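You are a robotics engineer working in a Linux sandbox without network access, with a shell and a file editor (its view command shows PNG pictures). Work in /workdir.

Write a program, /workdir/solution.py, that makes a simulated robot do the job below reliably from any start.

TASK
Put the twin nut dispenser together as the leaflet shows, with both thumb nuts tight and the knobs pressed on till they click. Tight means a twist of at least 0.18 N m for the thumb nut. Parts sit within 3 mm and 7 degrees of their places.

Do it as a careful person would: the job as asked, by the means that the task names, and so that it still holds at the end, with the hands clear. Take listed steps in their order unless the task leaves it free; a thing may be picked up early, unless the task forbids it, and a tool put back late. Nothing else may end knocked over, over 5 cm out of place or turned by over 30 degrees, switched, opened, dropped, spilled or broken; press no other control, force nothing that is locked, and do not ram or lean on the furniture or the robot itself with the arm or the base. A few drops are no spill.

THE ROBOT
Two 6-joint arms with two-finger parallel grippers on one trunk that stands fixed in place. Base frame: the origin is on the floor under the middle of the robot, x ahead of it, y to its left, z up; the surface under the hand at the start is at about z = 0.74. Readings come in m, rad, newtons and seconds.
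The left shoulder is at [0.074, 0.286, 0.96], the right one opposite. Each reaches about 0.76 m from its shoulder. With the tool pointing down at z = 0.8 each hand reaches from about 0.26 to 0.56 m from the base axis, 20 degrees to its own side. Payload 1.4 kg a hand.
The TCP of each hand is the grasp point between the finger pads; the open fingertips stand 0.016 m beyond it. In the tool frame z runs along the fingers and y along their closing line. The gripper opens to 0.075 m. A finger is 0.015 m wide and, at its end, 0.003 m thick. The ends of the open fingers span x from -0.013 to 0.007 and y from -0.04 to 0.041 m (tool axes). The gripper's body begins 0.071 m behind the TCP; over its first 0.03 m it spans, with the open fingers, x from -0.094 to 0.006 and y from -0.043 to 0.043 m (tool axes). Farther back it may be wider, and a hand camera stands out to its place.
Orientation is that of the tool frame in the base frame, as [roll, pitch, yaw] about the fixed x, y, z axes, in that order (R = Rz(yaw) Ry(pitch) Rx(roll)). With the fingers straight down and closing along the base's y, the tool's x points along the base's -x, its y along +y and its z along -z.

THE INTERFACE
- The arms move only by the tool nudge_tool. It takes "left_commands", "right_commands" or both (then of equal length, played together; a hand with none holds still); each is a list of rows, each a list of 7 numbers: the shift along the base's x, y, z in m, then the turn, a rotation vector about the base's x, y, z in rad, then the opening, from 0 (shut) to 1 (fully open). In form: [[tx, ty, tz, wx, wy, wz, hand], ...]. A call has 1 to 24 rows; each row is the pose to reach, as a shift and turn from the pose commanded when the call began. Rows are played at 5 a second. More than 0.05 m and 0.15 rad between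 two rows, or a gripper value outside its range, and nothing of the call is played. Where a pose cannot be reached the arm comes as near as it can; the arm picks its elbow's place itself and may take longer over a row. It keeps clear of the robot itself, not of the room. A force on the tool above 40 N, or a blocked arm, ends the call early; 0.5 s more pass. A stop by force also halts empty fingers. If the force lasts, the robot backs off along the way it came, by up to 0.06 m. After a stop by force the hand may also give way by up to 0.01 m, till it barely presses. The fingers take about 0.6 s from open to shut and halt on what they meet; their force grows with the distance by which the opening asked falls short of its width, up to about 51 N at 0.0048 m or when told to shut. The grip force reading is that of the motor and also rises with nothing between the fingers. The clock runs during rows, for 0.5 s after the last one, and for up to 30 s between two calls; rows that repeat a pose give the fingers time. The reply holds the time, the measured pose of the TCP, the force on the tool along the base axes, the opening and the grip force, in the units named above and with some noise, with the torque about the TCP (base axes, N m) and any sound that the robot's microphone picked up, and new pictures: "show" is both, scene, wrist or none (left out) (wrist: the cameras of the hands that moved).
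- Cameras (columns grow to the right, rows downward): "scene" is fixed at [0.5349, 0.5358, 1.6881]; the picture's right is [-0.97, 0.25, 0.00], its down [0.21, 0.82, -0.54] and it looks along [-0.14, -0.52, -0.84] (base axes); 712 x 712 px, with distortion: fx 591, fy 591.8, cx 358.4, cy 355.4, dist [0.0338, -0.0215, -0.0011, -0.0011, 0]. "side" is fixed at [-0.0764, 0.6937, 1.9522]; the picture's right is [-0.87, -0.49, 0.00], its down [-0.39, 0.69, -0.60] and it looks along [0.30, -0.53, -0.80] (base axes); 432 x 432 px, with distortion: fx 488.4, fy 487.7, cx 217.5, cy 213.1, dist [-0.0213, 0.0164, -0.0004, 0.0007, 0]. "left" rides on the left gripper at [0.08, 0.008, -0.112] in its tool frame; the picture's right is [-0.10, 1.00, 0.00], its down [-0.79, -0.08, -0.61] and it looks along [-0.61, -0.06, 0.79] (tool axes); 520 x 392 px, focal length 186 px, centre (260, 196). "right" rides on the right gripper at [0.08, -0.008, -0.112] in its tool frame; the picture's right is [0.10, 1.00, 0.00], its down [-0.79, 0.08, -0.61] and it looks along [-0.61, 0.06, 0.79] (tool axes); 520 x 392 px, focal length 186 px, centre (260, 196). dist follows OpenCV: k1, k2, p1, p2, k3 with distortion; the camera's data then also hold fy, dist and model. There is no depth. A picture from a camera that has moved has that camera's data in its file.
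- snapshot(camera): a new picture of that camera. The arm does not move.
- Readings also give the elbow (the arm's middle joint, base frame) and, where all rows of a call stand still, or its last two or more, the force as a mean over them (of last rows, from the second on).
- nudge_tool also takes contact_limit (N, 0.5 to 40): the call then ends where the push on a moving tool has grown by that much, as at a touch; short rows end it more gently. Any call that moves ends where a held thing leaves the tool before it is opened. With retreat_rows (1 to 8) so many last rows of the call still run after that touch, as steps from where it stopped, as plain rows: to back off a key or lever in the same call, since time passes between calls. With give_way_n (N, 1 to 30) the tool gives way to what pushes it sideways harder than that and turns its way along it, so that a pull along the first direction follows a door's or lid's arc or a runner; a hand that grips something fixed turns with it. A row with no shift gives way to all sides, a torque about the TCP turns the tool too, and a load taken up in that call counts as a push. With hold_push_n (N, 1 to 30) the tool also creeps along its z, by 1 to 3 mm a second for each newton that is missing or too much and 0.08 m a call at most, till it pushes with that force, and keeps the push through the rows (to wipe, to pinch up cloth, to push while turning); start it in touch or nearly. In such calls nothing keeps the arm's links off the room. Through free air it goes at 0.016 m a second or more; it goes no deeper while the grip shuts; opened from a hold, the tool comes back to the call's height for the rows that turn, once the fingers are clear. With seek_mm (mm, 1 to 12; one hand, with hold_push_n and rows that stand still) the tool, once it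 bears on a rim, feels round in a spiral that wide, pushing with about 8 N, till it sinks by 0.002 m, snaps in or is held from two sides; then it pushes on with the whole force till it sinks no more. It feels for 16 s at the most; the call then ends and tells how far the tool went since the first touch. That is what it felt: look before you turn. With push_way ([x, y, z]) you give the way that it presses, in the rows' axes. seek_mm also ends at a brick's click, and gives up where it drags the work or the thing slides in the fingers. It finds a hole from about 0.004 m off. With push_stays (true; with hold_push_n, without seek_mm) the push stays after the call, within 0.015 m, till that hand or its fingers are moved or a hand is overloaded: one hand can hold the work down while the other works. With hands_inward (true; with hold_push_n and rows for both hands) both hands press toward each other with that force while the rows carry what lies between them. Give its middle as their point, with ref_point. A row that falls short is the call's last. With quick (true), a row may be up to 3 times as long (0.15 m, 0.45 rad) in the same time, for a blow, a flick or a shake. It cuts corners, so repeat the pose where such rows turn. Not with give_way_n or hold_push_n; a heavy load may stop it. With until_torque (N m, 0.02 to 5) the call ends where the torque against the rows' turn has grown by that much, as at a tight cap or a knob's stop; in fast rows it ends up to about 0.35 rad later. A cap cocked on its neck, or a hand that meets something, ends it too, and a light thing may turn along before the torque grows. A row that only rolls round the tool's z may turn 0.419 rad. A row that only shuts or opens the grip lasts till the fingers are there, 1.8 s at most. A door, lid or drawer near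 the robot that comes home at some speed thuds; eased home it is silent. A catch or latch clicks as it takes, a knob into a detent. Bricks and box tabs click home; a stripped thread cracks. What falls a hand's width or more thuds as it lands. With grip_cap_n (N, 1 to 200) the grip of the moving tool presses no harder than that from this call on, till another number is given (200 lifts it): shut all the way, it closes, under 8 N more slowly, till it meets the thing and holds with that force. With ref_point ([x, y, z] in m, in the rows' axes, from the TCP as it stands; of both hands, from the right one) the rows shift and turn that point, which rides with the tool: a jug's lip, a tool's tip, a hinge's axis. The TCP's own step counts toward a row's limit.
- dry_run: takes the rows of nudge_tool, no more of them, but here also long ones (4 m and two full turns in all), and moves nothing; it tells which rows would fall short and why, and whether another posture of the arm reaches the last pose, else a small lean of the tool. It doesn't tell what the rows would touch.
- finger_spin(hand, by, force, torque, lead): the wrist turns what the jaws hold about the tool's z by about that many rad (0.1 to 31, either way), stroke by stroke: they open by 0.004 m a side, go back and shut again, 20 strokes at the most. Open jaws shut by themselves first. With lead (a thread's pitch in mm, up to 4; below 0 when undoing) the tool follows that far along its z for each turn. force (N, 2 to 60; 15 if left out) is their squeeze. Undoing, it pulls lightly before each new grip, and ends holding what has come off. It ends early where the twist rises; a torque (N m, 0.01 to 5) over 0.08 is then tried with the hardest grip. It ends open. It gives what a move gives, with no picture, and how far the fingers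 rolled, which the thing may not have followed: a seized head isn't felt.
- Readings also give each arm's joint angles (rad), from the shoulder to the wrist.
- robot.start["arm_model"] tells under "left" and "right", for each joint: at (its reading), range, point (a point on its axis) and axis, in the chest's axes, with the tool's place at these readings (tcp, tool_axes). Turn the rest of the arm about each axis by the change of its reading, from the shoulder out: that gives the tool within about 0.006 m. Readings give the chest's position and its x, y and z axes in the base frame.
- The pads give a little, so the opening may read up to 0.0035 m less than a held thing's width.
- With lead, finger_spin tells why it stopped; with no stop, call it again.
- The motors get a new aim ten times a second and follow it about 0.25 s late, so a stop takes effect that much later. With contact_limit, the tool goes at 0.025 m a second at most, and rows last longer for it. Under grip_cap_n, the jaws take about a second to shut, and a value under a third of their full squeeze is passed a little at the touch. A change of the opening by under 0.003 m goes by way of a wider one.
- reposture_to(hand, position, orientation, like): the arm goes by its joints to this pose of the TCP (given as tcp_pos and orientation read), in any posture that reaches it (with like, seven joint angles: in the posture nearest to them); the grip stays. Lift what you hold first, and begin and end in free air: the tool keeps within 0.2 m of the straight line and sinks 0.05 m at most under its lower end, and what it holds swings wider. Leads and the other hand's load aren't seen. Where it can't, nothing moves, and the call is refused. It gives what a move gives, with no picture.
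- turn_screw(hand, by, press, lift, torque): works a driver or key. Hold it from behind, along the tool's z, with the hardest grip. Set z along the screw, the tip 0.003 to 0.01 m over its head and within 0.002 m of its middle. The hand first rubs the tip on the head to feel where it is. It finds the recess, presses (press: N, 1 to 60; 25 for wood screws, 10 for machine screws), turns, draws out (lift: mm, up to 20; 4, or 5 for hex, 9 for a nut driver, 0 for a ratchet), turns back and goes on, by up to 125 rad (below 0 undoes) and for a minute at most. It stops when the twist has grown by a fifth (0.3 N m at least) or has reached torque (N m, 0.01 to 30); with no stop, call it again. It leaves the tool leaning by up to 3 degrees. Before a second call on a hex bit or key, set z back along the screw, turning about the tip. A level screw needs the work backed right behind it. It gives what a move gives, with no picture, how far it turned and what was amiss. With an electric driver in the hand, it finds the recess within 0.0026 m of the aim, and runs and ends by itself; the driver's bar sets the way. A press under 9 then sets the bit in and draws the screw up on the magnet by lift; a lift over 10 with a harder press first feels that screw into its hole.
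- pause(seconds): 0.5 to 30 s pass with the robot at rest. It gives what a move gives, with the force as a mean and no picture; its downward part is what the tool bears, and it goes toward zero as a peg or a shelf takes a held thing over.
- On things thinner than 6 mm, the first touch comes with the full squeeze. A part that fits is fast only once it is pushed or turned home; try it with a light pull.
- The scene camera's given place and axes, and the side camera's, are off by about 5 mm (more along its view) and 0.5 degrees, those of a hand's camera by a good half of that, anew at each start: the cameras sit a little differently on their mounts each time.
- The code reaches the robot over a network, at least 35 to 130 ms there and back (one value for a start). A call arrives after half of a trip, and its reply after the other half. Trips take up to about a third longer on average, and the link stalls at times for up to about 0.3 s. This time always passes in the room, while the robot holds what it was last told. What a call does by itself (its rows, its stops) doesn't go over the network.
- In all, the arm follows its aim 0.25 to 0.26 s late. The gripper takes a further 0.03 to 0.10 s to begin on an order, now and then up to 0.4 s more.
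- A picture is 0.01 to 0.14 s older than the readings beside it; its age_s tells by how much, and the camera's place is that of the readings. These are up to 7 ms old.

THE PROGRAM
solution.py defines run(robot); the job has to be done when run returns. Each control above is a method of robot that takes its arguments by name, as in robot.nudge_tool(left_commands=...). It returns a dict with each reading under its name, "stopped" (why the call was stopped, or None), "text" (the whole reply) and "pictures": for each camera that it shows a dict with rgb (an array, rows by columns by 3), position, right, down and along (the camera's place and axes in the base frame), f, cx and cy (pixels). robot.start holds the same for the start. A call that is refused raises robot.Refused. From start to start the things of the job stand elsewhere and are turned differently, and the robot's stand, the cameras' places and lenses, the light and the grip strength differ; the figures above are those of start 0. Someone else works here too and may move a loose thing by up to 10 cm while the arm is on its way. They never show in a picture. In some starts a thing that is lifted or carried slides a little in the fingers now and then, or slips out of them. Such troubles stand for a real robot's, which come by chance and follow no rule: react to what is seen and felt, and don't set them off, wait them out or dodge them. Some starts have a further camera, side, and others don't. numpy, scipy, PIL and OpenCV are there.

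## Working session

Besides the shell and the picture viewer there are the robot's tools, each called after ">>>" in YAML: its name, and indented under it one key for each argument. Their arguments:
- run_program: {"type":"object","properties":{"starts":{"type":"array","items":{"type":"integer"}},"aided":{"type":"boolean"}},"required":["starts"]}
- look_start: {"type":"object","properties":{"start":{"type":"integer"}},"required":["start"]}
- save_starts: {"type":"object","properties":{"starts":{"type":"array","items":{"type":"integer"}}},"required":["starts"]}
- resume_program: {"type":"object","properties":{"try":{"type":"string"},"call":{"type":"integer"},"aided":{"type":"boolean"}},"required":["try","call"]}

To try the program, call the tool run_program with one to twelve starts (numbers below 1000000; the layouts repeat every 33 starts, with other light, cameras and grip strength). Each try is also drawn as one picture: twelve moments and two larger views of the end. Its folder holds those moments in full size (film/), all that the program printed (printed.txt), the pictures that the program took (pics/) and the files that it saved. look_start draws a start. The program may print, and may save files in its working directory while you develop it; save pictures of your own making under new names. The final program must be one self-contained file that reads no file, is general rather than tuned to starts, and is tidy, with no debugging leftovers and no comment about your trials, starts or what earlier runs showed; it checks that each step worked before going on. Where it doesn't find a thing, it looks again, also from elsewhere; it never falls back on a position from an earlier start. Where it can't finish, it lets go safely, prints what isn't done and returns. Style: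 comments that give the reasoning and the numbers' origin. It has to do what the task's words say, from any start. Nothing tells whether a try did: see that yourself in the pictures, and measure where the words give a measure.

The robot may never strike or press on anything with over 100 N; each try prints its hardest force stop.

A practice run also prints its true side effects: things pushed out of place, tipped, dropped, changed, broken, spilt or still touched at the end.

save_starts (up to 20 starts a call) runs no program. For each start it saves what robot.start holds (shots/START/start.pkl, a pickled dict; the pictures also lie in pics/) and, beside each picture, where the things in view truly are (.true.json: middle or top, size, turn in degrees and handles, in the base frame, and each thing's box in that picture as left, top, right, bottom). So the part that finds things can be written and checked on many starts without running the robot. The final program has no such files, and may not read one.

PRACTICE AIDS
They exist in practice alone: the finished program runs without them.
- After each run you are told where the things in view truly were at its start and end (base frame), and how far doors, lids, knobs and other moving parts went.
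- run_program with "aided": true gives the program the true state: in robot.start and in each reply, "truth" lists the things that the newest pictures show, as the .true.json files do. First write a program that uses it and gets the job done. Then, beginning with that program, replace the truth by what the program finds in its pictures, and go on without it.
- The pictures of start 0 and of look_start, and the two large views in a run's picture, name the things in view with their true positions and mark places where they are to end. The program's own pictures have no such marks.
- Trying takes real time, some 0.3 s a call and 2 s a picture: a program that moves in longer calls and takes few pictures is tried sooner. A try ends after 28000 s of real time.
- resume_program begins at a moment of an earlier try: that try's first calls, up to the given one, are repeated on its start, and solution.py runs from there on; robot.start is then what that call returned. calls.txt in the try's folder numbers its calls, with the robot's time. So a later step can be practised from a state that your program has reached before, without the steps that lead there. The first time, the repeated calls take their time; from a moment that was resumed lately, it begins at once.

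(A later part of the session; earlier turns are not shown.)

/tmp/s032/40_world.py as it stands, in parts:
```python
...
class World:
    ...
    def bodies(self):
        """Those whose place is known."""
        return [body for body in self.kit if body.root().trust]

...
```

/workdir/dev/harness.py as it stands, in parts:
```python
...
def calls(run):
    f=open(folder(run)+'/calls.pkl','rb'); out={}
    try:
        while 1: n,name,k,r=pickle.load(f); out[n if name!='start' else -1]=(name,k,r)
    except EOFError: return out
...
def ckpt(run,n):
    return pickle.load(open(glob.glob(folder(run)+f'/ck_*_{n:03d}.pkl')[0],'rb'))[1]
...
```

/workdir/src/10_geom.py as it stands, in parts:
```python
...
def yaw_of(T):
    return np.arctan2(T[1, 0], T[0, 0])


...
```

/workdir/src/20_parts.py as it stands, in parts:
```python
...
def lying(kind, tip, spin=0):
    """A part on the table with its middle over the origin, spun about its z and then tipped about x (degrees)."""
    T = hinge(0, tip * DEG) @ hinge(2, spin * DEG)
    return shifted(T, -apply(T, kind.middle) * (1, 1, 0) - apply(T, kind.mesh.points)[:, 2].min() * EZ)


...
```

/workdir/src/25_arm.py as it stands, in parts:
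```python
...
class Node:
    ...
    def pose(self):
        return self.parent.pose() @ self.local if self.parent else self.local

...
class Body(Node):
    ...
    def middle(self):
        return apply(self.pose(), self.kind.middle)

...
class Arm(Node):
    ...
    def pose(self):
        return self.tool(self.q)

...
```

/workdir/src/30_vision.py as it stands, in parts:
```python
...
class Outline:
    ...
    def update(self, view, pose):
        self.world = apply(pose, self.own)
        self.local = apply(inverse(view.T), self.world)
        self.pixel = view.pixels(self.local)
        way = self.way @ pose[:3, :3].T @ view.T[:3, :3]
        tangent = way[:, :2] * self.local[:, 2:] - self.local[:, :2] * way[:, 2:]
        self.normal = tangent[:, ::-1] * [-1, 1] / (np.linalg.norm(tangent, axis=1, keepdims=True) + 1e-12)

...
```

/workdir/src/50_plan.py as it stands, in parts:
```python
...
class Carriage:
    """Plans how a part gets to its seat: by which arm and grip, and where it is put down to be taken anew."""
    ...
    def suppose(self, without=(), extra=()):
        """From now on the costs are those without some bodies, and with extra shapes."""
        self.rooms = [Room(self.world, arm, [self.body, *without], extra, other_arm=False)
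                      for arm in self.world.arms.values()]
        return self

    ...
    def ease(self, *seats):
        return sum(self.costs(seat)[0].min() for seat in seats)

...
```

```bash
cd /workdir; cat src/80_job.py
```

```text
# ------------------------------------------------------------------ the job

# The radius that the stand sweeps as it turns.
SWEPT = 0.152


class Job(Hands):
    def __init__(self, robot):
        super().__init__(robot, World(robot.start))
        # Holds that have been tried, parts that have been put down on the way, and those sought in vain.
        self.shunned, self.detours, self.sought = [], [], []
        self.tight, self.turns = [], 0

        def pair(kinds, x, y, z, entry):
            return [Seat(kind, self.world.stand, at(s * x, y, z), entry) for s, kind in zip((-1, 1), kinds)]

        # The seats, step by step as the leaflet has them. Left is at -x. A nut slides on as far as its thread.
        wheels, hoppers = pair([WHEEL] * 2, STATION, 0, 124.2, 31), pair([HOPPER] * 2, STATION, 0, 130, 8)
        self.steps = [
            pair([CUP] * 2, STATION, 0, DECK, 7),
            [Seat(PLATE, self.world.stand, at(0, 0, POST_TOP), STUD_TOP - POST_TOP)],
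            pair([NUT] * 2, STUD, 0, STUD_TOP - 6, 6),
            pair([HOUSING] * 2, STATION, 0, PLATE_TOP - 23, 23),
            wheels,
            [Seat(KNOB, seat, at(0, -32, 0) @ hinge(0, np.pi / 2), 12.7) for seat in wheels],
            hoppers,
            [Seat(kind, seat, at(0, 0, 100), 8) for kind, seat in zip((RED_LID, GREEN_LID), hoppers)],
            pair(TICKETS, STATION, -57, DECK, 10)]
        self.seats = sum(self.steps, [])
        # A ticket does not stand on the table, so it changes hands in a slot or in the rack.
        self.pockets = self.steps[-1] + [Seat(b.kind, b.parent, b.local, 10) for b in self.world.kit if b.kind in TICKETS]

    def loose(self, *kinds):
        return [b for b in self.world.bodies if b.kind in kinds and all(seat.body is not b for seat in self.seats)]

    def lying(self):
        """The parts that are still on the table."""
        return [body for body in self.loose(*{seat.kind for seat in self.seats}) if not body.parent]

    def unfilled(self, steps):
        return [(seat.kind, seat.pose()) for seats in steps for seat in seats if not seat.body]

    def match(self, seats):
        """Plans for the parts and their seats, the best first: twins go where the two of them get most easily.
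        The harder ticket goes first, while the other's slot is free to help."""
        plans = {body: Carriage(self.world, body, self.shunned) for seat in seats for body in self.loose(seat.kind)}
        costs = {(body, seat): min(plans[body].direct(seat), 6 + 9 * np.isinf(plans[body].taking).all())
                 for seat in seats for body in self.loose(seat.kind)}

        def total(pair):
            others = sum(cost for (b, s), cost in costs.items() if b is not pair[0] and s is not pair[1])
            return (0.99 if pair[0].kind in TICKETS else 1.01) * costs[pair] + others

        return [(plans[body], seat) for body, seat in sorted(costs, key=total)]

    def fetch(self, body, arm, grip, here):
        self.world.belief.attach(body, body.parent, here)
        self.shunned.append((body, arm, grip))
        self.pick(arm, body, grip)

    def carry(self, body, arm, grip, here, there, seat):
        self.fetch(body, arm, grip, here)
        if seat.parent:
            seat.local = inverse(seat.parent.pose()) @ there
            self.insert(arm, seat)
        else:
            self.put_down(arm, there)

    def put_away(self, arm):
        """Empties a hand: a ticket goes back where it came from, anything else to the nearest good place."""
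        body = arm.held
        if body.kind in TICKETS:
            if body.source and not self.awry(arm, body.source):
                return self.insert(arm, body.source)
            # It is laid flat, as if it had been taken up from there.
            body.fallen = True
            arm.grip = min(RESCUES[body.kind], key=lambda grip: norm(step_of(body.local @ grip.T)[3:]))
        plan = Carriage(self.world, body, grips=[arm.grip])
        k = plan.holds.index((arm, arm.grip))
        costs, poses = min(map(plan.costs, plan.stations(toppled=body.fallen)),
                           key=lambda table: table[0][k] + norm((table[1][k] - body.pose())[:3, 3]))
        self.put_down(arm, poses[k])

    def set_aside(self, body, taboo=None):
        """Takes a part to a free place, from which it can be fetched even when the dispenser is whole."""
        plan = Carriage(self.world, body, self.shunned).suppose(extra=self.unfilled(self.steps))
        stations = plan.stations(taboo)
        cost, *leg = plan.first_leg(stations) if stations and self.detours.count(body) < 3 else [np.inf]
        if np.isfinite(cost):
            self.carry(body, *leg)
            self.detours.append(body)
        return np.isfinite(cost)

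    def doubt_leaflet(self, body):
        """The leaflet's place along the table is known to 30 mm only. It is taken to stand where it shuts no part in."""
        leaflet = self.world.of(LEAFLET)[0]
        seen, away = leaflet.local, np.sign((leaflet.middle() - body.middle())[1]) * EY
        for shift in 0, 0.01, 0.02, 0.03:
            leaflet.local = shifted(seen, shift * away)
            if Carriage(self.world, body).taking.min() < 4:
                return
        leaflet.local = seen

    def foresee(self):
        """Sets aside a part that the growing dispenser would shut in. Tells whether there was one."""
        for k, seats in enumerate(self.steps):
            gone = self.loose(*{seat.kind for seat in sum(self.steps[:k], [])})
            for body in self.loose(*{seat.kind for seat in seats}):
                if not body.parent and norm(body.middle() - self.world.stand.middle()) < 0.3:
                    plan = Carriage(self.world, body)
                    later = plan.suppose(gone, self.unfilled(self.steps[:k + 1])).ease(plan.place)
                    if later > max(2.5, plan.taking.min() + 1) and self.set_aside(body):
                        return True
        return False

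    def unblock(self, plan, seat):
        """Sets aside a part that is in the hand's way to another one, or to its seat. Tells whether there was one."""
        for place in plan.place, seat:
            cost, point = plan.suppose().ease(place), place.pose()[:3, 3]
            for body in self.lying() if cost > 3.5 else ():
                if (body is not plan.body and norm(body.middle() - point) < 0.3
                        and plan.suppose([body]).ease(place) < min(cost, 12) - 2 and self.set_aside(body, (point, 0.2))):
                    return True
        plan.suppose()
        return False

    def rake(self, body):
        """One move toward getting at a low part that lies out of reach: an open hopper is set over it (over a lid's
        handle) and draws it nearer. Tells whether there was a way."""
        world, plan, pose = self.world, Carriage(self.world, body), body.pose()
        foot = TABLE + (0.018 if body.kind in LIDS else 0.006)

        def passes(kind, start, drag):
            # The shapes are raised a little, so that the table does not count.
            points = apply(shifted(start, 0.008 * EZ), skin(kind))
            return plan.rooms[0].distance(points + np.linspace(0, 1, 12)[:, None, None] * drag).min() > 0.007

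        drags = [length * T[:3, 0] for length in (0.07, 0.12, 0.17, 0.23) for T in hinge(2, np.arange(48) * 7.5 * DEG)]
        ends = sorted((plan.ease(Seat(body.kind, None, shifted(pose, drag * 0.85))) + 8 * norm(drag), k)
                      for k, drag in enumerate(drags) if passes(body.kind, pose, drag))
        hoods = [planar(*body.middle()[:2], foot, yaw) for yaw in np.arange(9) * 20 * DEG]
        goals = [Seat(HOPPER, None, hood, drag=drags[k]) for cost, k in ends if cost < 5 for hood in hoods
                 if passes(HOPPER, hood, drags[k])][:30]
        legs = [(hopper, *Carriage(world, hopper, self.shunned, GRIPS[HOPPER] + RAKE_GRIPS).first_leg(goals, 3))
                for hopper in self.lying() if hopper.kind is HOPPER and goals]
        hopper, cost, arm, grip, here, there, seat = min(legs, key=lambda leg: leg[1], default=[np.inf] * 7)
        if np.isinf(cost):
            return False
        self.detours.append(body)
        if seat.drag is None:
            self.carry(hopper, arm, grip, here, there, seat)
        else:
            self.fetch(hopper, arm, grip, here)
            self.draw(arm, body, there, seat.drag)
            self.put_away(arm)
            body.trust = 0
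        return True

    def clear_round(self, body):
        """Sets aside the nearest part that may be in a rake's way. Tells whether there was one."""
        place = body.middle()
        others = sorted((b for b in self.lying() if b is not body), key=lambda b: norm(b.middle() - place))
        return any(self.set_aside(b, (place, 0.2)) for b in others if norm(b.middle() - place) < 0.2)

    def gather(self):
        """Rakes in a part that hardly any grip reaches, even with the other loose parts gone. Tells whether it did."""
        for body in self.lying():
            if body.kind in (NUT, KNOB, *LIDS) and self.detours.count(body) < 5:
                plan = Carriage(self.world, body)
                if plan.taking.min() > 5.5 and plan.suppose(self.lying()).ease(plan.place) > 5.5:
                    if self.rake(body) or np.isinf(plan.taking).all() and self.clear_round(body):
                        return True
        return False

    def advance(self, seats):
        """Carries one part one leg of its way."""
        world = self.world
        needed = [body for body in world.kit if body.kind in [seat.kind for seat in seats]]
        self.confirm(needed)
        # All that may be in the way is looked for, but only what is needed now has to be found.
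        others = [body for body in world.missing() if body not in self.sought]
        self.locate(others, needed=False)
        self.sought += [body for body in others if not body.trust]
        self.locate([world.stand, *needed])
        for body in self.loose(*{seat.kind for seat in seats}):
            self.doubt_leaflet(body)
        if self.foresee() or self.gather():
            return
        for plan, seat in self.match(seats):
            body = plan.body
            if self.unblock(plan, seat):
                return
            cost, *leg = plan.first_leg([seat], 3 + 2 * self.detours.count(body), self.pockets * (body.kind in TICKETS))
            if np.isfinite(cost):
                self.carry(body, *leg)
                if leg[-1] is seat:
                    seat.body = body
                else:
                    self.detours.append(body)
                return
        raise Trouble("no grip takes the %s to its place" % seats[0].kind.name)

    def face_front(self):
        """One move toward a stand that faces the robot: it turns round the nearest point that has room for that."""
        world = self.world
        self.turns += 1
        self.locate([world.stand])
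        pose = world.stand.pose()
        turn, here = wrap(-np.pi / 2 - yaw_of(pose)), pose[:2, 3]
        grid = here + np.mgrid[-0.1:0.045:0.01, -0.08:0.085:0.01].reshape(2, -1).T
        free = {b: KDTree(apply(b.pose(), skin(b.kind))[:, :2]).query(grid)[0] - SWEPT for b in world.bodies
                if not b.parent and b is not world.stand}
        cost = np.linalg.norm(grid - here, axis=1) / 0.03 + 30 * ramp(grid[:, 0] - world.table[0], 0.13, 0.08)
        # Far from the arms, a hand has to lean over and cannot turn far.
        cost += 6 * ramp(np.min([np.linalg.norm(grid - arm.foot[:2], axis=1) for arm in world.arms.values()], 0), 0.46, 0.6)
        cost += sum((30 if body.kind in SCENERY else 3) * ramp(room, 0.022, 0) for body, room in free.items())
        best = cost.argmin()
        for body, room in free.items():
            if room[best] < 0.008 and body.kind not in SCENERY and self.set_aside(body, (grid[best], SWEPT + 0.02)):
                return
        turns = np.linspace(0, turn, 2 + int(abs(turn) / (8 * DEG)))
        places = here + np.outer(ramp(abs(turns), 0, 22 * DEG), grid[best] - here)
        self.twirl(np.array([planar(*place, TABLE, yaw_of(pose) + t) for place, t in zip(places, turns)]))

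    def screw(self, seat):
        nut = seat.body
        bottom = Seat(NUT, seat.parent, shifted(seat.local, -6 * MM * EZ))
        self.locate([self.world.stand])
        tight, height = self.tighten(nut, bottom), bottom.offset(nut)[2]
        if height > 4.5 * MM:
            seat.body = None
            raise Trouble("the thumb nut has not caught its thread")
        if not tight or height > 2.5 * MM:
            raise Trouble("the thumb nut is not tight")
        self.tight.append(seat)
        seat.local = bottom.local
        self.world.belief.impose(nut, bottom.pose(), spread(0.3, (0.5, 0.5, np.inf)), bottom.pose())

    def recover(self):
        """After a mishap: empties the hands and takes them clear."""
        for arm in self.world.arms.values():
            body, seat, arm.load = arm.held, arm.target, np.zeros(6)
            if body and not arm.holds() and seat and norm(seat.offset(body)[:2]) < 0.012:
                # It may have dropped into its seat; if so, it is taken from there and put in properly.
                self.leave(arm, seat)
            elif body and not arm.holds():
                arm.held = None
                self.world.mislay(body)
                self.fingers(arm, arm.grip.opening)
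            elif not body and arm.opening == 0:
                self.let_go(arm, min(arm.width + 0.016, OPEN))
                self.withdraw(arm)
            if arm.astray:
                self.travel(arm, polar(arm, *PARK))
                self.regain(arm)
            if arm.held:
                self.put_away(arm)
        for seat in self.seats:
            if seat.body and not seat.body.parent:
                seat.body = None

    def undone(self):
        return [seat for seat in self.seats if not seat.body or (seat.kind is NUT and seat not in self.tight)]

    def proceed(self):
        """Makes the next move in the leaflet's order."""
        undone = self.undone()
        seats = next([seat for seat in step if seat in undone] for step in self.steps if undone[0] in step)
        screwed = [seat for seat in seats if seat.body]
        # Knobs and tickets go on from the front, so the stand has to face the robot. The plate gives a hold
        # to turn it by until the housings cover it.
        askew = abs(wrap(yaw_of(self.world.stand.pose()) + np.pi / 2)) > (12 if self.turns else 45) * DEG
        if screwed:
            self.screw(screwed[0])
        elif seats[0].kind is HOUSING and len(seats) == 2 and askew and self.turns < 14:
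            self.face_front()
        else:
            self.advance(seats)

    def whole(self):
        """Sees, with the hands clear, that the lids are still on: they rest on all the rest, and go first if that is
        knocked. A seated lid fits by 0.6 or more, an empty place not at all."""
        self.park(*self.world.arms.values())
        views = [self.look(camera) for camera in self.fixed_cameras()]

        def gone(body):
            return max((seen[body] for seen in views if body in seen), default=1) < 0.2

        lids = [seat.body for seat in self.seats if seat.kind in LIDS and gone(seat.body)]
        for body in lids + [lid.parent for lid in lids if gone(lid.parent)]:
            self.world.mislay(body)
        return not lids

    def assemble(self):
        """Goes on, clearing up after each mishap, for as long as that gets the work further."""
        self.survey()
        least, patience, last = np.inf, 0, Trouble("the parts do not get to their places")
        while True:
            if len(self.undone()) < least:
                least, patience = len(self.undone()), 30
            if patience <= 0:
                raise last
            try:
                self.recover()
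                if self.undone():
                    self.proceed()
                elif self.whole():
                    return
                patience -= 1
            except Exception as trouble:
                print("Setback: %s." % trouble)
                last, patience = trouble, patience - 3

    def finish(self):
        """Leaves the hands empty and clear of the work."""
        for _ in range(4):
            try:
                self.recover()
                return self.park(*self.world.arms.values())
            except Exception as trouble:
                print("While clearing up: %s." % trouble)


def run(robot):
    cv2.setNumThreads(1)
    job = Job(robot)
    try:
        job.assemble()
        print("The dispenser is put together.")
    except Exception as trouble:
        print("Not finished: %s. Still to do: %s." % (trouble, ", ".join(seat.kind.name for seat in job.undone())))
    job.finish()
```

```bash
cd /workdir; sed -n '1,6p;215,245p' runs/044_start341/log.txt | cut -c1-260; grep -n "green lid" runs/044_start341/log.txt | cut -c1-220 | head -20; sed -n '/^class Seat/,$p' src/50_plan.py
```

```text
  inspect [0.492 0.071 0.797] 0.55
survey stan:97 leaf:62 plat:99 lid:99 lid:88 hous:99 hous:99 whee:95 whee:95 hopp:90 hopp:85 rack:85 cup:94 cup:96 knob:99 knob:100 nut:100 nut:98 table [ 0.25   0.845 -0.615  0.725]
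== cup call 9 t 36.9 cpu 15
  pick cup left tilt 12 w 54.0 at [0.531 0.293 0.761] trust 0.96
    10 look cup 0.90  e-t(abs) [-9.2 10.9 -0.1]
    14 look cup 0.97  e-t [-0.3 0.5 -0.6] tilt 1
    leave
    350 look hopper 0.72 off [-0.5 0.5 0.8 0.1 0.7 0.7] e-t [0.9 -0.3 0.8] tilt 0
== red lid call 350 t 771.9 cpu 86
  pick red lid left tilt 36 w 35.2 at [0.322 0.532 0.754] trust 0.99
    352 look lid 1.00  e-t(abs) [-10.4 10.0 -0.2]
    356 look lid 1.00  e-t [-0.5 -2.8 2.1] tilt 0
    width 35.7 in hand [0.2 -0.1 -0.0 0.2 0.4 -0.3]
    357 look lid 0.98 hopper 0.80 off [1.9 -2.5 18.5 -1.1 -0.0 -0.3] e-t [0.3 0.9 0.5] tilt 1
    359 look lid 0.99 hopper 0.76 off [1.3 -0.3 9.9 -0.8 -0.0 -0.1] e-t [-0.0 0.0 0.9] tilt 1
    360 steer 1 from 2.5 [0.6 0.6 10.6 -0.6 0.0 -0.0]
    361 RUB from [1.1 0.7 4.9 -1.0 0.1 -0.1] rounds 1 True [-1.4 -1.7 1.6 -1.9 0.8 -0.6]
    362 enter True [-1.4 -1.7 1.6 -1.9 0.8 -0.6]
    363 left LOST ['green lid']
    363 look lid 0.98 hopper 0.78 off [0.3 0.5 0.9 1.1 0.0 -0.1] e-t [1.0 0.6 0.9] tilt 0
    sink True [0.3 0.5 0.9 1.1 0.0 -0.1] 
    leave
    365 look lid 1.00 off [-0.0 0.7 -0.5 -0.2 -0.1 -0.3] e-t [0.6 1.0 -0.5] tilt 0
== green lid call 365 t 805.3 cpu 91
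  inspect [0.699 -0.253 0.754] 0.55
  rake green lid [0.721 -0.249 0.754]
  raked False
  TROUBLE 367 no grip takes the green lid to its place
== green lid call 367 t 813.5 cpu 93
  rake green lid [0.721 -0.249 0.754]
  raked False
  TROUBLE 367 no grip takes the green lid to its place
== green lid call 367 t 813.5 cpu 95
  rake green lid [0.721 -0.249 0.754]
  raked False
  TROUBLE 367 no grip takes the green lid to its place
== green lid call 367 t 813.5 cpu 96
227:    363 left LOST ['green lid']
232:== green lid call 365 t 805.3 cpu 91
234:  rake green lid [0.721 -0.249 0.754]
236:  TROUBLE 367 no grip takes the green lid to its place
237:== green lid call 367 t 813.5 cpu 93
238:  rake green lid [0.721 -0.249 0.754]
240:  TROUBLE 367 no grip takes the green lid to its place
241:== green lid call 367 t 813.5 cpu 95
242:  rake green lid [0.721 -0.249 0.754]
244:  TROUBLE 367 no grip takes the green lid to its place
245:== green lid call 367 t 813.5 cpu 96
246:  rake green lid [0.721 -0.249 0.754]
248:  TROUBLE 367 no grip takes the green lid to its place
249:== green lid call 367 t 813.5 cpu 98
250:  rake green lid [0.721 -0.249 0.754]
252:  TROUBLE 367 no grip takes the green lid to its place
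253:== green lid call 367 t 813.5 cpu 100
254:  rake green lid [0.721 -0.249 0.754]
256:  TROUBLE 367 no grip takes the green lid to its place
257:== green lid call 367 t 813.5 cpu 101
class Seat:
    """Where a part belongs on its support, and how far (mm) it travels there after it could first touch.
    The support is a body, the seat of one, or None for the table, over which the part may have to be drawn by drag."""

    def __init__(self, kind, support, local, entry=0, drag=None):
        self.kind, self.support, self.local, self.entry, self.drag, self.body = kind, support, local, entry * MM, drag, None

    @property
    def parent(self):
        return getattr(self.support, "body", None) or self.support

    def pose(self):
        return self.parent.pose() @ self.local if self.parent else self.local

    def shifts(self):
        """Where else the hand has to be able to take the part."""
        if self.parent:
            return [(self.entry + HOVER) * self.pose()[:3, 2]]
        return [0.035 * EZ] + ([] if self.drag is None else [self.drag / 2, self.drag])

    def offset(self, body):
        return step_of(inverse(self.pose()) @ body.pose())

    def tilt(self, body):
        """How far the body leans out of true; a wheel may turn on its shaft."""
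        return norm(self.offset(body)[[3, 5] if self.kind is WHEEL else [3, 4]])


def free_spots(world, others, shape, taboo):
    """Places on the table, spread before the two arms, where a footprint has room between the others (a tree of points).
    taboo is a point and a distance to keep from it."""
    x0, x1, y0, y1 = world.table
    front = max(x0, 0.19) - shape[:, 0].min() + 0.015
    grid = np.mgrid[front:0.6:0.015, max(y0 + 0.1, -0.6):min(y1 - 0.1, 0.6):0.015].reshape(2, -1).T
    points = grid[:, None] + shape
    free = others.query(points, distance_upper_bound=0.06)[0].min(1)
    if taboo:
        free = np.minimum(free, np.linalg.norm(points - taboo[0][:2], axis=2).min(1) - taboo[1])
    spots = []
    for wish in (0.36, 0), (0.27, 0), (0.36, 0.16), (0.36, -0.16), (0.42, 0.35), (0.42, -0.35), (0.52, 0.2), (0.52, -0.2):
        cost = np.linalg.norm(grid - wish, axis=1) / 0.1 + 2 * ramp(free, 0.06, 0.014) + 99 * (free < 0.014)
        if cost.min() < 9 and all(norm(grid[cost.argmin()] - spot) > 0.04 for spot in spots):
            spots.append(grid[cost.argmin()])
    return spots


class Carriage:
    """Plans how a part gets to its seat: by which arm and grip, and where it is put down to be taken anew."""

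    def __init__(self, world, body, shunned=(), grips=None):
        self.world, self.body, self.place = world, body, Seat(body.kind, None, body.pose())
        self.grips = grips or GRIPS[body.kind] + RESCUES.get(body.kind, []) * body.fallen
        self.holds = [(arm, grip) for arm in world.arms.values() for grip in self.grips]
        self.own = np.array([grip.cost + 0.4 * shunned.count((body, arm, grip)) for arm, grip in self.holds])
        self.taking, self.here = self.suppose().costs(self.place)

    def suppose(self, without=(), extra=()):
        """From now on the costs are those without some bodies, and with extra shapes."""
        self.rooms = [Room(self.world, arm, [self.body, *without], extra, other_arm=False)
                      for arm in self.world.arms.values()]
        return self

    def costs(self, seat):
        """For each hold, the cost of taking the part from a seat or bringing it there, and its best like pose."""
        pose, kind = seat.pose(), self.body.kind
        tables = [grip_costs(room, self.grips, pose @ likenesses(kind), seat.shifts(), bool(seat.parent))
                  for room in self.rooms]
        costs, poses = (np.concatenate(column) for column in zip(*tables))
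        if seat.parent:
            costs += [grip.clumsy for _, grip in self.holds]
        elif pose[2, 2] < 0.9 and seat is not self.place:
            costs += 1
        if any(norm(b.middle() - apply(pose, kind.middle)) < 0.012 for b in self.world.bodies if b is not self.body):
            costs += np.inf
        return costs, poses

    def ease(self, *seats):
        return sum(self.costs(seat)[0].min() for seat in seats)

    def direct(self, seat):
        return (self.taking + self.own + self.costs(seat)[0]).min()

    def stations(self, taboo=None, toppled=False):
        """Seats on the table; a part that has fallen may have to be turned over in steps."""
        kind, seats = self.body.kind, []
        others = KDTree(np.vstack([footprint(b.kind, b.pose()) for b in self.world.bodies if b is not self.body]))
        # With a finger under it, a lid is let go of aslant, and drops flat.
        for rest in rests(kind, toppled) + [lying(kind, 45)] * (toppled and kind in LIDS):
            period = kind.period if abs(rest[2, 2]) > 0.9 else 2 * np.pi
            for T in hinge(2, np.arange(0, period - 0.01 if period else 0.1, 30 * DEG)) @ rest:
                spots = free_spots(self.world, others, footprint(kind, T), taboo)
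                seats += [Seat(kind, None, shifted(T, (x, y, TABLE))) for x, y in spots[:8 if rest[2, 2] > 0.9 else 3]]
        return seats

    def first_leg(self, goals, detour=np.inf, pockets=()):
        """The first leg of the best way to one of the goals: its cost, arm and grip, the like pose to take the part
        at, the one to bring it to, and that seat. detour is the cost of putting it down at a station on the way."""
        seats, tables = list(goals), [self.costs(seat) for seat in goals]
        costs = np.array([table[0] for table in tables])
        # Of several goals, those are better that leave more ways to take the part again.
        onward = np.minimum(costs, 3).mean(1)
        onward -= onward.min()
        # A part that is taken up from its side hangs badly in the fingers, so it had better be stood up first.
        rash = 12 * self.body.toppled()
        if (self.taking + self.own + costs).min() + rash > detour + 0.5 and np.isfinite(self.taking).any():
            seats += [*pockets, *self.stations(toppled=self.body.toppled())]
            tables += [self.costs(seat) for seat in seats[len(goals):]]
            costs, onward = np.array([table[0] for table in tables]), np.r_[onward, [np.inf] * (len(seats) - len(goals))]
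            for _ in range(3):
                onward = np.minimum(onward, detour + (costs + self.own + (costs + onward[:, None]).min(0)).min(1))
        total = self.taking + self.own + costs + onward[:, None]
        total[:len(goals)] += rash
        i, k = np.unravel_index(total.argmin(), total.shape)
        return total[i, k], *self.holds[k], self.here[k], tables[i][1][k], seats[i]
```

```bash
cd /workdir; ls runs/044_start341 | head -20; ls runs | grep -E "_start(11|44|77|110|143|176|209|242|275|308|341|1001)$"; for r in $(ls -d runs/*_start{11,143,176,275,308,1001} 2>/dev/null); do echo $r; grep -hE "rake|pick green lid|TROUBLE" $r/log.txt 2>/dev/null | cut -c1-140 | head -5; done; sed -n '1,/^class Seat/p' src/50_plan.py
```

```text
calls.pkl
calls.txt
ck_124.4_0.5142_0.2253_055.pkl
ck_179.3_0.5145_0.2233_086.pkl
ck_303.0_0.5168_0.2217_129.pkl
ck_336.1_0.4744_0.2215_148.pkl
ck_36.9_0.3912_0.2295_009.pkl
ck_490.4_0.2288_0.4908_210.pkl
ck_525.9_0.5003_0.2261_229.pkl
ck_558.5_0.2321_0.5007_245.pkl
ck_586.7_0.5153_0.2278_258.pkl
ck_61.6_0.5048_0.2284_023.pkl
ck_620.3_0.2307_0.5046_274.pkl
ck_655.0_0.2295_0.4162_293.pkl
ck_699.4_0.4183_0.2267_313.pkl
ck_739.2_0.5173_0.2266_333.pkl
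ck_771.9_0.2304_0.5033_350.pkl
ck_805.3_0.5116_0.2275_365.pkl
ck_813.5_0.2294_0.5525_367.pkl
ck_93.5_0.2323_0.4914_039.pkl
008_start11
033_start143
041_start275
044_start341
runs/008_start11
runs/033_start143
  TROUBLE 49 stopped in row 10 (left hand): the held thing left the tool; the commanded pose is now the measured one
  rake green lid [0.711 -0.264 0.754]
  raked True
  TROUBLE 82 the fingers missed the bridge plate
  TROUBLE 87 the fingers missed the bridge plate
runs/041_start275
  pick green lid right tilt 54 w 35.2 at [0.709 -0.265 0.754] trust 1.00


# ------------------------------------------------------------------ keeping clear

def skin(kind, step=0.03):
    """Points all over a part's boxes, a step apart at the most."""
    return np.vstack([np.stack(np.meshgrid(*[np.linspace(a, b, 2 + int((b - a) / step)) for a, b in box]), -1)
                      .reshape(-1, 3) for box in kind.boxes])


def footprint(kind, pose):
    """Points all over a part as it is seen from above."""
    return np.unique(apply(pose, skin(kind, 0.014))[:, :2].round(3), axis=0)


class Room:
    """All that one arm has to keep clear of: the table, the robot, and the bodies but for those left out."""

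    def __init__(self, world, arm, without=(), extra=(), other_arm=True):
        self.arm, self.edge = arm, world.table[0]
        placed_kinds = [(b.kind, b.pose()) for b in world.bodies if b not in without and b.root() is not arm]
        boxes = [(T @ frame(box.mean(1)), np.diff(box)[:, 0] / 2, kind.period == 0)
                 for kind, T in [*placed_kinds, *extra] for box in kind.boxes]
        self.poses, self.halves, self.round = (np.array(x) for x in zip(*boxes))
        self.other = next(a.balls(a.q, a.width) for a in world.arms.values() if a is not arm) if other_arm else None

    def distance(self, points):
        """Distance of each point (last axis x, y, z) from the nearest body or the table."""
        flat = points.reshape(-1, 3)
        least = flat[:, 2] - TABLE
        for T, half, is_round in zip(self.poses, self.halves, self.round):
            extent = abs(T[:3, :3]) @ half + 0.09
            near = np.flatnonzero(np.all(abs(flat - T[:3, 3]) < extent, axis=1))
            if len(near):
                local = (flat[near] - T[:3, 3]) @ T[:3, :3]
                gap = abs(local) - half
                if is_round:
                    gap = np.c_[np.hypot(local[:, 0], local[:, 1]) - half[0], gap[:, 2]]
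                outside = np.linalg.norm(np.maximum(gap, 0), axis=1) + np.minimum(gap.max(1), 0)
                least[near] = np.minimum(least[near], outside)
        return least.reshape(points.shape[:-1])

    def clearance(self, q, width, load=None):
        """Free room round the arm at each of the readings q. load is a held part's kind and pose in the tool."""
        centres, radii = self.arm.balls(q, width)
        if load:
            points = apply(self.arm.tool(q) @ load[1], skin(load[0]))
            centres, radii = np.concatenate([centres, points], 1), np.r_[radii, np.zeros(points.shape[1])]
        free = self.distance(centres) - radii
        # The robot's own guard takes the hand for thicker than it is, and stops it short of the trunk.
        guarded = np.where(radii > 0, np.maximum(radii, 0.021), 0) + 0.01
        for box in TRUNK.reshape(-1, 3, 2) * MM:
            gap = np.maximum(abs(centres - box.mean(1)) - np.diff(box)[:, 0] / 2, 0)
            free = np.minimum(free, np.linalg.norm(gap, axis=2) - guarded)
        free = free.min(1)
        if self.other:
            spots, sizes = (x[self.other[1] > 0.011] for x in self.other)
            squares = (centres ** 2).sum(2)[..., None] - 2 * centres @ spots.T + (spots ** 2).sum(1)
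            free = np.minimum(free, (np.sqrt(np.maximum(squares, 0)) - sizes - radii[:, None]).min((1, 2)) - 0.015)
        return free


def strain(q, spare):
    """A cost that grows as an arm nears its full reach or a joint's end, and is infinite beyond."""
    margin = np.minimum(q - LIMITS[:, 0], LIMITS[:, 1] - q).min(-1)
    cost = 1.5 * ramp(spare, 0.05, 0.008) ** 2 + 3 * ramp(spare, 0.008, 0.003) + ramp(margin, 0.3, 0.06) ** 2
    cost += 0.08 * q[..., 5] ** 2 + 0.1 * (q[..., 4] - 1.57) ** 2
    return np.where((spare > 0.003) & (margin > 0.06) & (abs(q[..., 0]) < 1.9), cost, np.inf)


def posture_cost(room, poses, shifts, width):
    """The cost of working at each of the tool poses and at these shifts from them.
    Where nothing else will do, the margin round the links may be used up."""
    q, spare = room.arm.solve(np.array([shifted(poses, shift) for shift in shifts]))
    # A camera that is over the robot's deck does not see the table just beyond it.
    cost = strain(q, spare).max(0) + 2 * (apply(poses, (0.08, 0, -0.112))[:, 0] < TRUNK[0, 1] * MM)
    cost += sum(2 * (abs(q[0] - balked).max(1) < 0.25) for balked in room.arm.balked)
    fit = np.flatnonzero(np.isfinite(cost))
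    if len(fit):
        free = room.clearance(q[:, fit].reshape(-1, 6), width).reshape(len(shifts), -1).min(0)
        cost[fit] += np.where(free > -4 * MM, 1.5 * ramp(free, 8 * MM, 0) ** 2 + 6 * ramp(free, MM, -4 * MM), np.inf)
    return cost


def between(a, b, step=0.06):
    return np.linspace(a, b, 2 + int(abs(b - a).max() / step))


def route(room, start, goal, width, load=None):
    """Readings to pass on the way from start to goal: the shortest of some detours that keeps 25 mm clear,
    or as much as the two ends allow. Also gives by how much it falls short of that."""
    arm = room.arm

    def exits(q):
        T = arm.tool(q)
        back = T[:3, 2]
        ways = [EZ, -back, (EZ - back) * 0.7, -back * (1, 1, 0)] + [0.5 * EZ + EX] * bool(load)
        shifts = [d * way for d in (0.04, 0.09, 0.16) for way in ways]
        near, spare = arm.solve(np.array([shifted(T, shift) for shift in shifts]))
        raised = [q - (0, a, 0, 0, 0, 0) for a in (0.12, 0.25, 0.45)]
        folded = [np.r_[q[0], fold, np.pi / 2, roll]
                  for fold in ((-0.2, 1.75, 1.1), (-0.6, 2.2, 1.0)) for roll in (q[5], 0)]
        return [q, *near[np.isfinite(strain(near, spare))], *raised, *folded]

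    ends = arm.tool(np.array([start, goal]))[:, :3, 3]
    given = room.clearance(np.array([start, goal]), width, load)

    def shortfall(a, b):
        q = between(a, b)
        away = np.linalg.norm(arm.tool(q)[:, None, :3, 3] - ends, axis=2)
        needed = np.minimum(0.025, (given - 2 * MM + 0.2 * away).min(1))
        return max((needed - room.clearance(q, width, load)).max(), 0)

    def length(a, b):
        plain = np.max(abs(b - a) * (1.5, 1.5, 1.2, 1, 1, 1)) + 0.2 * norm(b - a)
        if not load:
            return plain
        # A part that falls bounces the farther the higher it was, so it is carried low and well inside the table's edge.
        x, _, z = apply(arm.tool(between(a, b, 0.15)) @ load[1], load[0].middle).T
        return plain * (1 + 6 * ramp(x - room.edge - 0.6 * (z - TABLE), 0.06, -0.06).mean())

    outs = [(q, shortfall(start, q)) for q in exits(start)]
    ins = [(q, shortfall(q, goal)) for q in exits(goal)]
    ways = sorted(((length(start, a) + length(a, b) + length(b, goal) + 300 * max(lack_a, lack_b), i, j)
                   for i, (a, lack_a) in enumerate(outs) for j, (b, lack_b) in enumerate(ins)))
    best = np.inf, None, None
    for cost, i, j in ways:
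        if cost >= best[0]:
            break
        lacks = [outs[i][1], shortfall(outs[i][0], ins[j][0]), ins[j][1]]
        if cost + 300 * lacks[1] < best[0]:
            best = cost + 300 * lacks[1], [start, outs[i][0], ins[j][0], goal], lacks
    # In a tight spot, the two stations are then moved about at random for as long as that helps.
    _, path, lacks = best
    random = np.random.default_rng(0)
    for trial in range(240):
        if max(lacks) < 3 * MM:
            break
        k = 1 + trial % 2
        T = nudged(arm.tool(path[k]), random.random() * random.standard_normal(6) * spread(50, 12))
        q, spare = arm.solve(T)
        if np.isfinite(strain(q, spare)):
            both = [shortfall(path[k - 1], q), shortfall(q, path[k + 1])]
            if norm(both) < norm(lacks[k - 1:k + 1]):
                path[k], lacks[k - 1:k + 1] = q, both
    return path[1:], max(lacks)


# ------------------------------------------------------------------ grips

class Grip:
    """A way to hold a part: the fingers close to width round the point (x, y), with their tips at height tip
    (mm; the part lies as rest says). The fingers point by tilt toward yaw, which is across the closing line.
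    clumsy is what it costs to put the part into its seat with this grip."""

    def __init__(self, tip, width, tilt, yaw=90, x=0, y=0, gap=10, clumsy=0.0, rest=np.eye(4)):
        lean = tilt * DEG
        below = 9 * np.cos(lean) + (7.4 if tilt > 0 else 3) * abs(np.sin(lean))
        self.T = inverse(rest) @ at(x, y, tip + below) @ hinge(2, yaw * DEG) @ hinge(1, -lean) @ DOWN @ inverse(PINCH)
        self.width, self.opening = width * MM, min((width + 2 * gap) * MM, OPEN)
        self.ajar = min(self.opening, self.width + 0.012)
        self.tilt, self.cost, self.clumsy, self.up = tilt, ((tilt - 12) / 45) ** 2, clumsy, rest[2, :3]


def leaning(first, last, step=6, **how):
    return [Grip(tilt=tilt, **how) for tilt in range(first, last + 1, step)]


LID_GRIPS = leaning(-6, 66, tip=13.5, width=35.2) + leaning(-6, 66, tip=13.5, width=13, yaw=0)
TICKET_GRIPS = (leaning(-30, 66, tip=24, width=54)
                + [g for yaw in (0, 180) for g in leaning(0, 66, tip=28, width=3.4, yaw=yaw, clumsy=0.5)])
GRIPS = {
    # The stand is held by the plate, once that is screwed on.
    STAND: [g for yaw in (0, 180) for g in leaning(-12, 48, tip=POST_TOP - 4, width=54, yaw=yaw)]
    + [g for yaw in (90, -90) for g in leaning(-12, 48, tip=POST_TOP, width=62.4, yaw=yaw)],
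    CUP: leaning(-6, 60, tip=27, width=54),
    # With a finger in each square hole, the plate hangs in balance and the camera sees both studs.
    PLATE: leaning(-6, 54, tip=2, width=62.4) + leaning(-6, 48, tip=2, width=54, yaw=0, clumsy=5),
    NUT: leaning(0, 54, tip=3.5, width=24.6),
    HOUSING: leaning(-6, 66, tip=44, width=58) + leaning(48, 60, tip=46, width=58, y=-14, clumsy=1)
    + [g for x in (-16, 16) for g in leaning(-6, 66, tip=44, width=48, yaw=0, x=x, clumsy=1)],
    # By the two upper vanes: the lower ones leave the fingers no room in the housing.
    WHEEL: leaning(-6, 54, tip=7, width=21.7, gap=8) + leaning(-6, 54, tip=7, width=21.7, gap=8, yaw=-90),
    # Unless the tool leans well over, the knob hides from the camera the shaft that it has to go on.
    KNOB: leaning(-30, 12, tip=3.5, width=28.5, clumsy=5) + leaning(18, 18, tip=3.5, width=28.5, clumsy=0.8)
    + leaning(24, 54, tip=3.5, width=28.5),
    # From a tool that leans far over, the camera no longer has the hopper's foot in view.
    HOPPER: leaning(-6, 48, tip=88, width=55.3, yaw=0) + leaning(54, 54, tip=88, width=55.3, yaw=0, clumsy=2)
    + leaning(60, 78, tip=88, width=55.3, yaw=0, clumsy=8)
    + [g for x in (-41.5, 41.5) for first, last, clumsy in ((-6, 48, 0.5), (54, 66, 8))
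       for g in leaning(first, last, tip=88, width=2.5, x=x, gap=12, clumsy=clumsy)],
    RED_LID: LID_GRIPS, GREEN_LID: LID_GRIPS, RED_TICKET: TICKET_GRIPS, GREEN_TICKET: TICKET_GRIPS}
# Held by its near end, a hopper reaches farthest.
RAKE_GRIPS = leaning(30, 72, tip=88, width=55.3, yaw=0, x=-26)
# Grips (tip, width, y) for each way of lying toppled, from either side. A hopper on its broad side is too wide for that.
RESCUES = {kind: [g for rest, (tip, width, y) in zip(TOPPLED[kind], places) for yaw in (90, -90) if width
                  for g in leaning(-54, 54, 12, tip=tip, width=width, y=y, yaw=yaw, rest=rest, clumsy=12)]
           for kind, places in {CUP: [(15, 53, -12), (24, 47.5, 0)], KNOB: [(5, 28.5, 3), (5, 28.5, 0)],
                                NUT: [(3.5, 24.6, -1.7), (3.5, 24.6, -2.5), (1.5, 24.6, 0)],
                                HOUSING: [(14, 58, -13), (19, 48, -5), (22, 58, 0)], HOPPER: [(0, 0, 0), (55, 55.3, -25)],
                                **dict.fromkeys(TICKETS, [(-0.5, 54, -9), (-0.5, 54, 9)])}.items()}
# A lid on its back is pinched at its raised edge to be turned over; by its plug, it can only be moved.
RESCUES.update(dict.fromkeys(LIDS, [
    g for yaw in (0, 180) for g in
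    leaning(-48, 48, 12, tip=37, width=11.8, y=8, yaw=yaw, gap=8, rest=lying(RED_LID, 90), clumsy=np.inf)
    + leaning(-36, 36, 12, tip=20, width=49.5, yaw=yaw, gap=5, rest=lying(RED_LID, 180), clumsy=np.inf)]))


def likenesses(kind):
    """The turns about its z that leave a part as it was."""
    return hinge(2, np.arange(0, 2 * np.pi - 0.01, kind.period or 15 * DEG))


def grip_costs(room, grips, poses, shifts, release):
    """For each grip, the cost of holding a part at the best of these like poses and at shifts from it, and that pose."""
    costs = np.full((len(grips), len(poses)), np.inf)
    widths = np.array([g.ajar if release else g.opening for g in grips])
    for width in set(widths):
        rows = np.flatnonzero(widths == width)
        tools = np.array([poses @ grips[k].T for k in rows])
        costs[rows] = posture_cost(room, tools.reshape(-1, 4, 4), [0 * EZ, *shifts], width).reshape(len(rows), -1)
    return costs.min(1), poses[costs.argmin(1)]


# ------------------------------------------------------------------ carrying

HOVER = 0.018


class Seat:
```

```bash
cd /workdir; cat dev/harness.py | head -80; cat dev/pv.py
```

```text
import sys; sys.path.insert(0,'/workdir/dev')
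import core, copyreg, traceback
from core import *
def _kind(n): return getattr(core,n)
KN={id(v):k for k,v in vars(core).items() if isinstance(v,Kind)}
copyreg.pickle(Kind,lambda k:(_kind,(KN[id(k)],)) if id(k) in KN else (copyreg._reconstructor,(Kind,object,None),k.__dict__))
def say(*a):
    with open('log.txt','a') as f: print(*a,file=f)
def pack(r):
    r=dict(r)
    if r.get('pictures'): r['pictures']={c:{**p,'rgb':cv2.imencode('.png',np.ascontiguousarray(p['rgb']))[1]} for c,p in r['pictures'].items()}
    return r
def unpack(r):
    r=dict(r)
    if r.get('pictures'): r['pictures']={c:{**p,'rgb':cv2.imdecode(p['rgb'],1)} for c,p in r['pictures'].items()}
    return r
class Logged:
    def __init__(s,robot): s.r=robot; s.start=robot.start; s.Refused=robot.Refused; s.n=0; s.f=open('calls.pkl','wb'); s.truth={}; s.t=0; s.note('start',{},robot.start)
    def note(s,name,k,r):
        pickle.dump((s.n,name,k,pack(r)),s.f); s.f.flush()
        if 'time_s' in r: s.last=r; s.t=r['time_s']; s.nl=s.n
        if r.get('truth'): s.truth=r['truth']
        if r.get('stopped'): say('  STOP',s.n,r['stopped'])
        if r.get('heard'): say('  HEARD',s.n,r['heard'])
    def __getattr__(s,name):
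        def f(**k):
            t0=time.time(); r=getattr(s.r,name)(**k); r['wall']=time.time()-t0; s.n+=1; s.note(name,k,r); return r
        return f
def folder(run):
    a,_,b=str(run).partition('_'); return glob.glob(f'/workdir/runs/{int(a):03d}_'+(f'start{b}' if b else '*'))[0]
def calls(run):
    f=open(folder(run)+'/calls.pkl','rb'); out={}
    try:
        while 1: n,name,k,r=pickle.load(f); out[n if name!='start' else -1]=(name,k,r)
    except EOFError: return out
def key(r): return '%.1f_%.4f_%.4f'%(r['time_s'],r['left_tcp_pos'][0],r['right_tcp_pos'][0])
def checkpoint(job,name=''):
    d={k:v for k,v in vars(job).items() if k not in('robot','view','reply','pictures')}
    pickle.dump((job.robot.nl,d),open('ck_%s_%03d.pkl'%(key(job.robot.last),job.robot.nl),'wb')); say('==',name,'call',job.robot.nl,'t',job.robot.t,'cpu %.0f'%time.process_time())
def restore(job,robot):
    val=lambda k:np.array(list(map(float,k.split('_')[:3])))*[.01,1,1]
    f=min(sorted(glob.glob('/workdir/runs/*/ck_*.pkl'))[::-1],key=lambda f:norm(val(f.split('ck_')[1])-val(key(robot.start)))); print('restore',f,key(robot.start))
    robot.n,d=pickle.load(open(f,'rb')); vars(job).update(d); job.reply=robot.start; job.pictures={}; job.robot=robot; job.world.read(robot.start)
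def things(robot):
    t=robot.truth
    return t['things'] if isinstance(t,dict) else t
Body.home=None; World.votes=[]
def ckpt(run,n):
    return pickle.load(open(glob.glob(folder(run)+f'/ck_*_{n:03d}.pkl')[0],'rb'))[1]
ALLG={k:G+RESCUES.get(k,[])+RAKE_GRIPS*(k is HOPPER) for k,G in GRIPS.items()}
def _grip(n,i): return ALLG[getattr(core,n)][i]
GN={id(g):(KN[id(k)],i) for k,G in ALLG.items() for i,g in enumerate(G)}
copyreg.pickle(Grip,lambda g:(_grip,GN[id(g)]) if id(g) in GN else (copyreg._reconstructor,(Grip,object,None),g.__dict__))
from harness import *
ims=[]; cols=int(sys.argv[1])
for a in sys.argv[2:]:
    run,ns=a.split(':')
    for n in ns.split(','):
        cam='scene' if n.endswith('s') else None; n=int(n.rstrip('s')); F=[]
        while not F: F=[f for f in sorted(glob.glob(folder(run)+'/v%03d_*.jpg'%n)) if ('scene' in f)==bool(cam) and 'side' not in f]; n+=1
        im=cv2.imread(F[0])[...,::-1]; ims.append(cv2.resize(im,(560,422) if not cam else (422,422),interpolation=cv2.INTER_AREA))
grid(ims,cols)
```

```bash
cd /workdir/dev; cat > t_g.py <<'E'
from ex import *
np.set_printoptions(suppress=True,linewidth=220,precision=2)
class J(Job):
    def __init__(s): pass
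for n in (9,39,210,313,333,350,365,367):
    j=J(); vars(j).update(ckpt('044_341',n)); w=j.world
    b=w.of(GREEN_LID)[0]; p=Carriage(w,b)
    print(n,(b.middle()*1000).round(1),round(yaw_of(b.pose())/DEG,1),round(b.trust,2),p.taking.min(), p.suppose(j.lying()).ease(p.place), p.suppose(w.bodies[2:]).ease(p.place))
    print('   ',[(a.name if hasattr(a,'name') else a.side,g.tilt,round(g.width*1000),round(c,1)) for (a,g),c in zip(p.holds,p.taking) if np.isfinite(c)])
print([(b.kind.name,(b.middle()*1000).round(),round(yaw_of(b.pose())/DEG)) for b in w.bodies if not b.parent])
C=calls('044_341'); 
for t in (C[-1][2]['truth'], C[367][2].get('truth') or C[366][2].get('truth')):
    t=t['things'] if isinstance(t,dict) else t
    print([ (x['name'],x.get('middle'),x.get('turn')) for x in t if 'lid' in x['name'] or 'rack' in x['name']])
E
python3 t_g.py; python3 pv.py 2 044_341:367,1s; grep -n "inspect\|LOST\|stir\|moved" ../runs/044_start341/log.txt | head
```

```text
9 [ 699.6 -251.5  753.8] 144.3 0.88 inf 3.694146546630573 0.42646871615874216
    []
39 [ 699.5 -251.5  753.8] 144.3 0.99 inf 4.400299392356586 0.3241339425097431
    []
210 [ 699.3 -252.   753.8] 144.2 0.97 inf 2.9948217984793817 0.39171532613403237
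    []
313 [ 699.2 -252.9  753.8] 144.1 0.93 3.5035530195758855 3.5035530195758855 0.43746922663610893
    [('right', 54, 35, np.float64(3.5))]
333 [ 699.3 -253.   753.8] 144.1 1.0 3.4803306594932875 3.4803306594932875 0.43503440102138047
    [('right', 54, 35, np.float64(3.5))]
350 [ 699.3 -253.   753.8] 144.1 0.95 3.77270262245477 3.77270262245477 0.46024504602123567
    [('right', 54, 35, np.float64(3.8))]
365 [ 699.2 -253.   753.8] 144.1 0.0 3.454134791670601 3.454134791670601 0.43218926521461837
    [('right', 54, 35, np.float64(3.5))]
367 [ 721.3 -249.1  753.9] 144.5 1.0 inf inf 1.6109090415471428
    []
[('stand', array([493.,  69., 797.]), -94), ('leaflet', array([748., 119., 870.]), -90), ('green lid', array([ 721., -249.,  754.]), 144), ('ticket rack', array([ 581., -167.,  749.]), -73)]
[('red hopper lid', None, None), ('green hopper lid', None, None)]
[('red hopper lid', None, None), ('green hopper lid', None, None)]
1:  inspect [0.492 0.071 0.797] 0.55
187:  inspect [0.543 0.611 0.794] 0.55
227:    363 left LOST ['green lid']
233:  inspect [0.699 -0.253 0.754] 0.55
```

```bash
cd /workdir/dev; cat > t_h.py <<'E'
from ex import *
C=calls('044_341'); last=None
for n in sorted(C):
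    t=C[n][2].get('truth')
    if not t: continue
    t=t['things'] if isinstance(t,dict) else t
    for x in t:
        if x['name'].startswith('green hopper'):
            s={k:v for k,v in x.items() if k not in('box','boxes','name','box_px')}
            s=str(s)[:230]
            if s[:70]!=last: print(n,s)
            last=s[:70]
E
python3 t_h.py | head -12; python3 pv.py 3 044_341:363,367,366s
```

```text
-1 {'centre': [0.705, -0.26, 0.754], 'size': [0.088, 0.057, 0.028], 'yaw': 144.0, 'tilt': 0, 'foot_top_z': [0.74, 0.768]}
```

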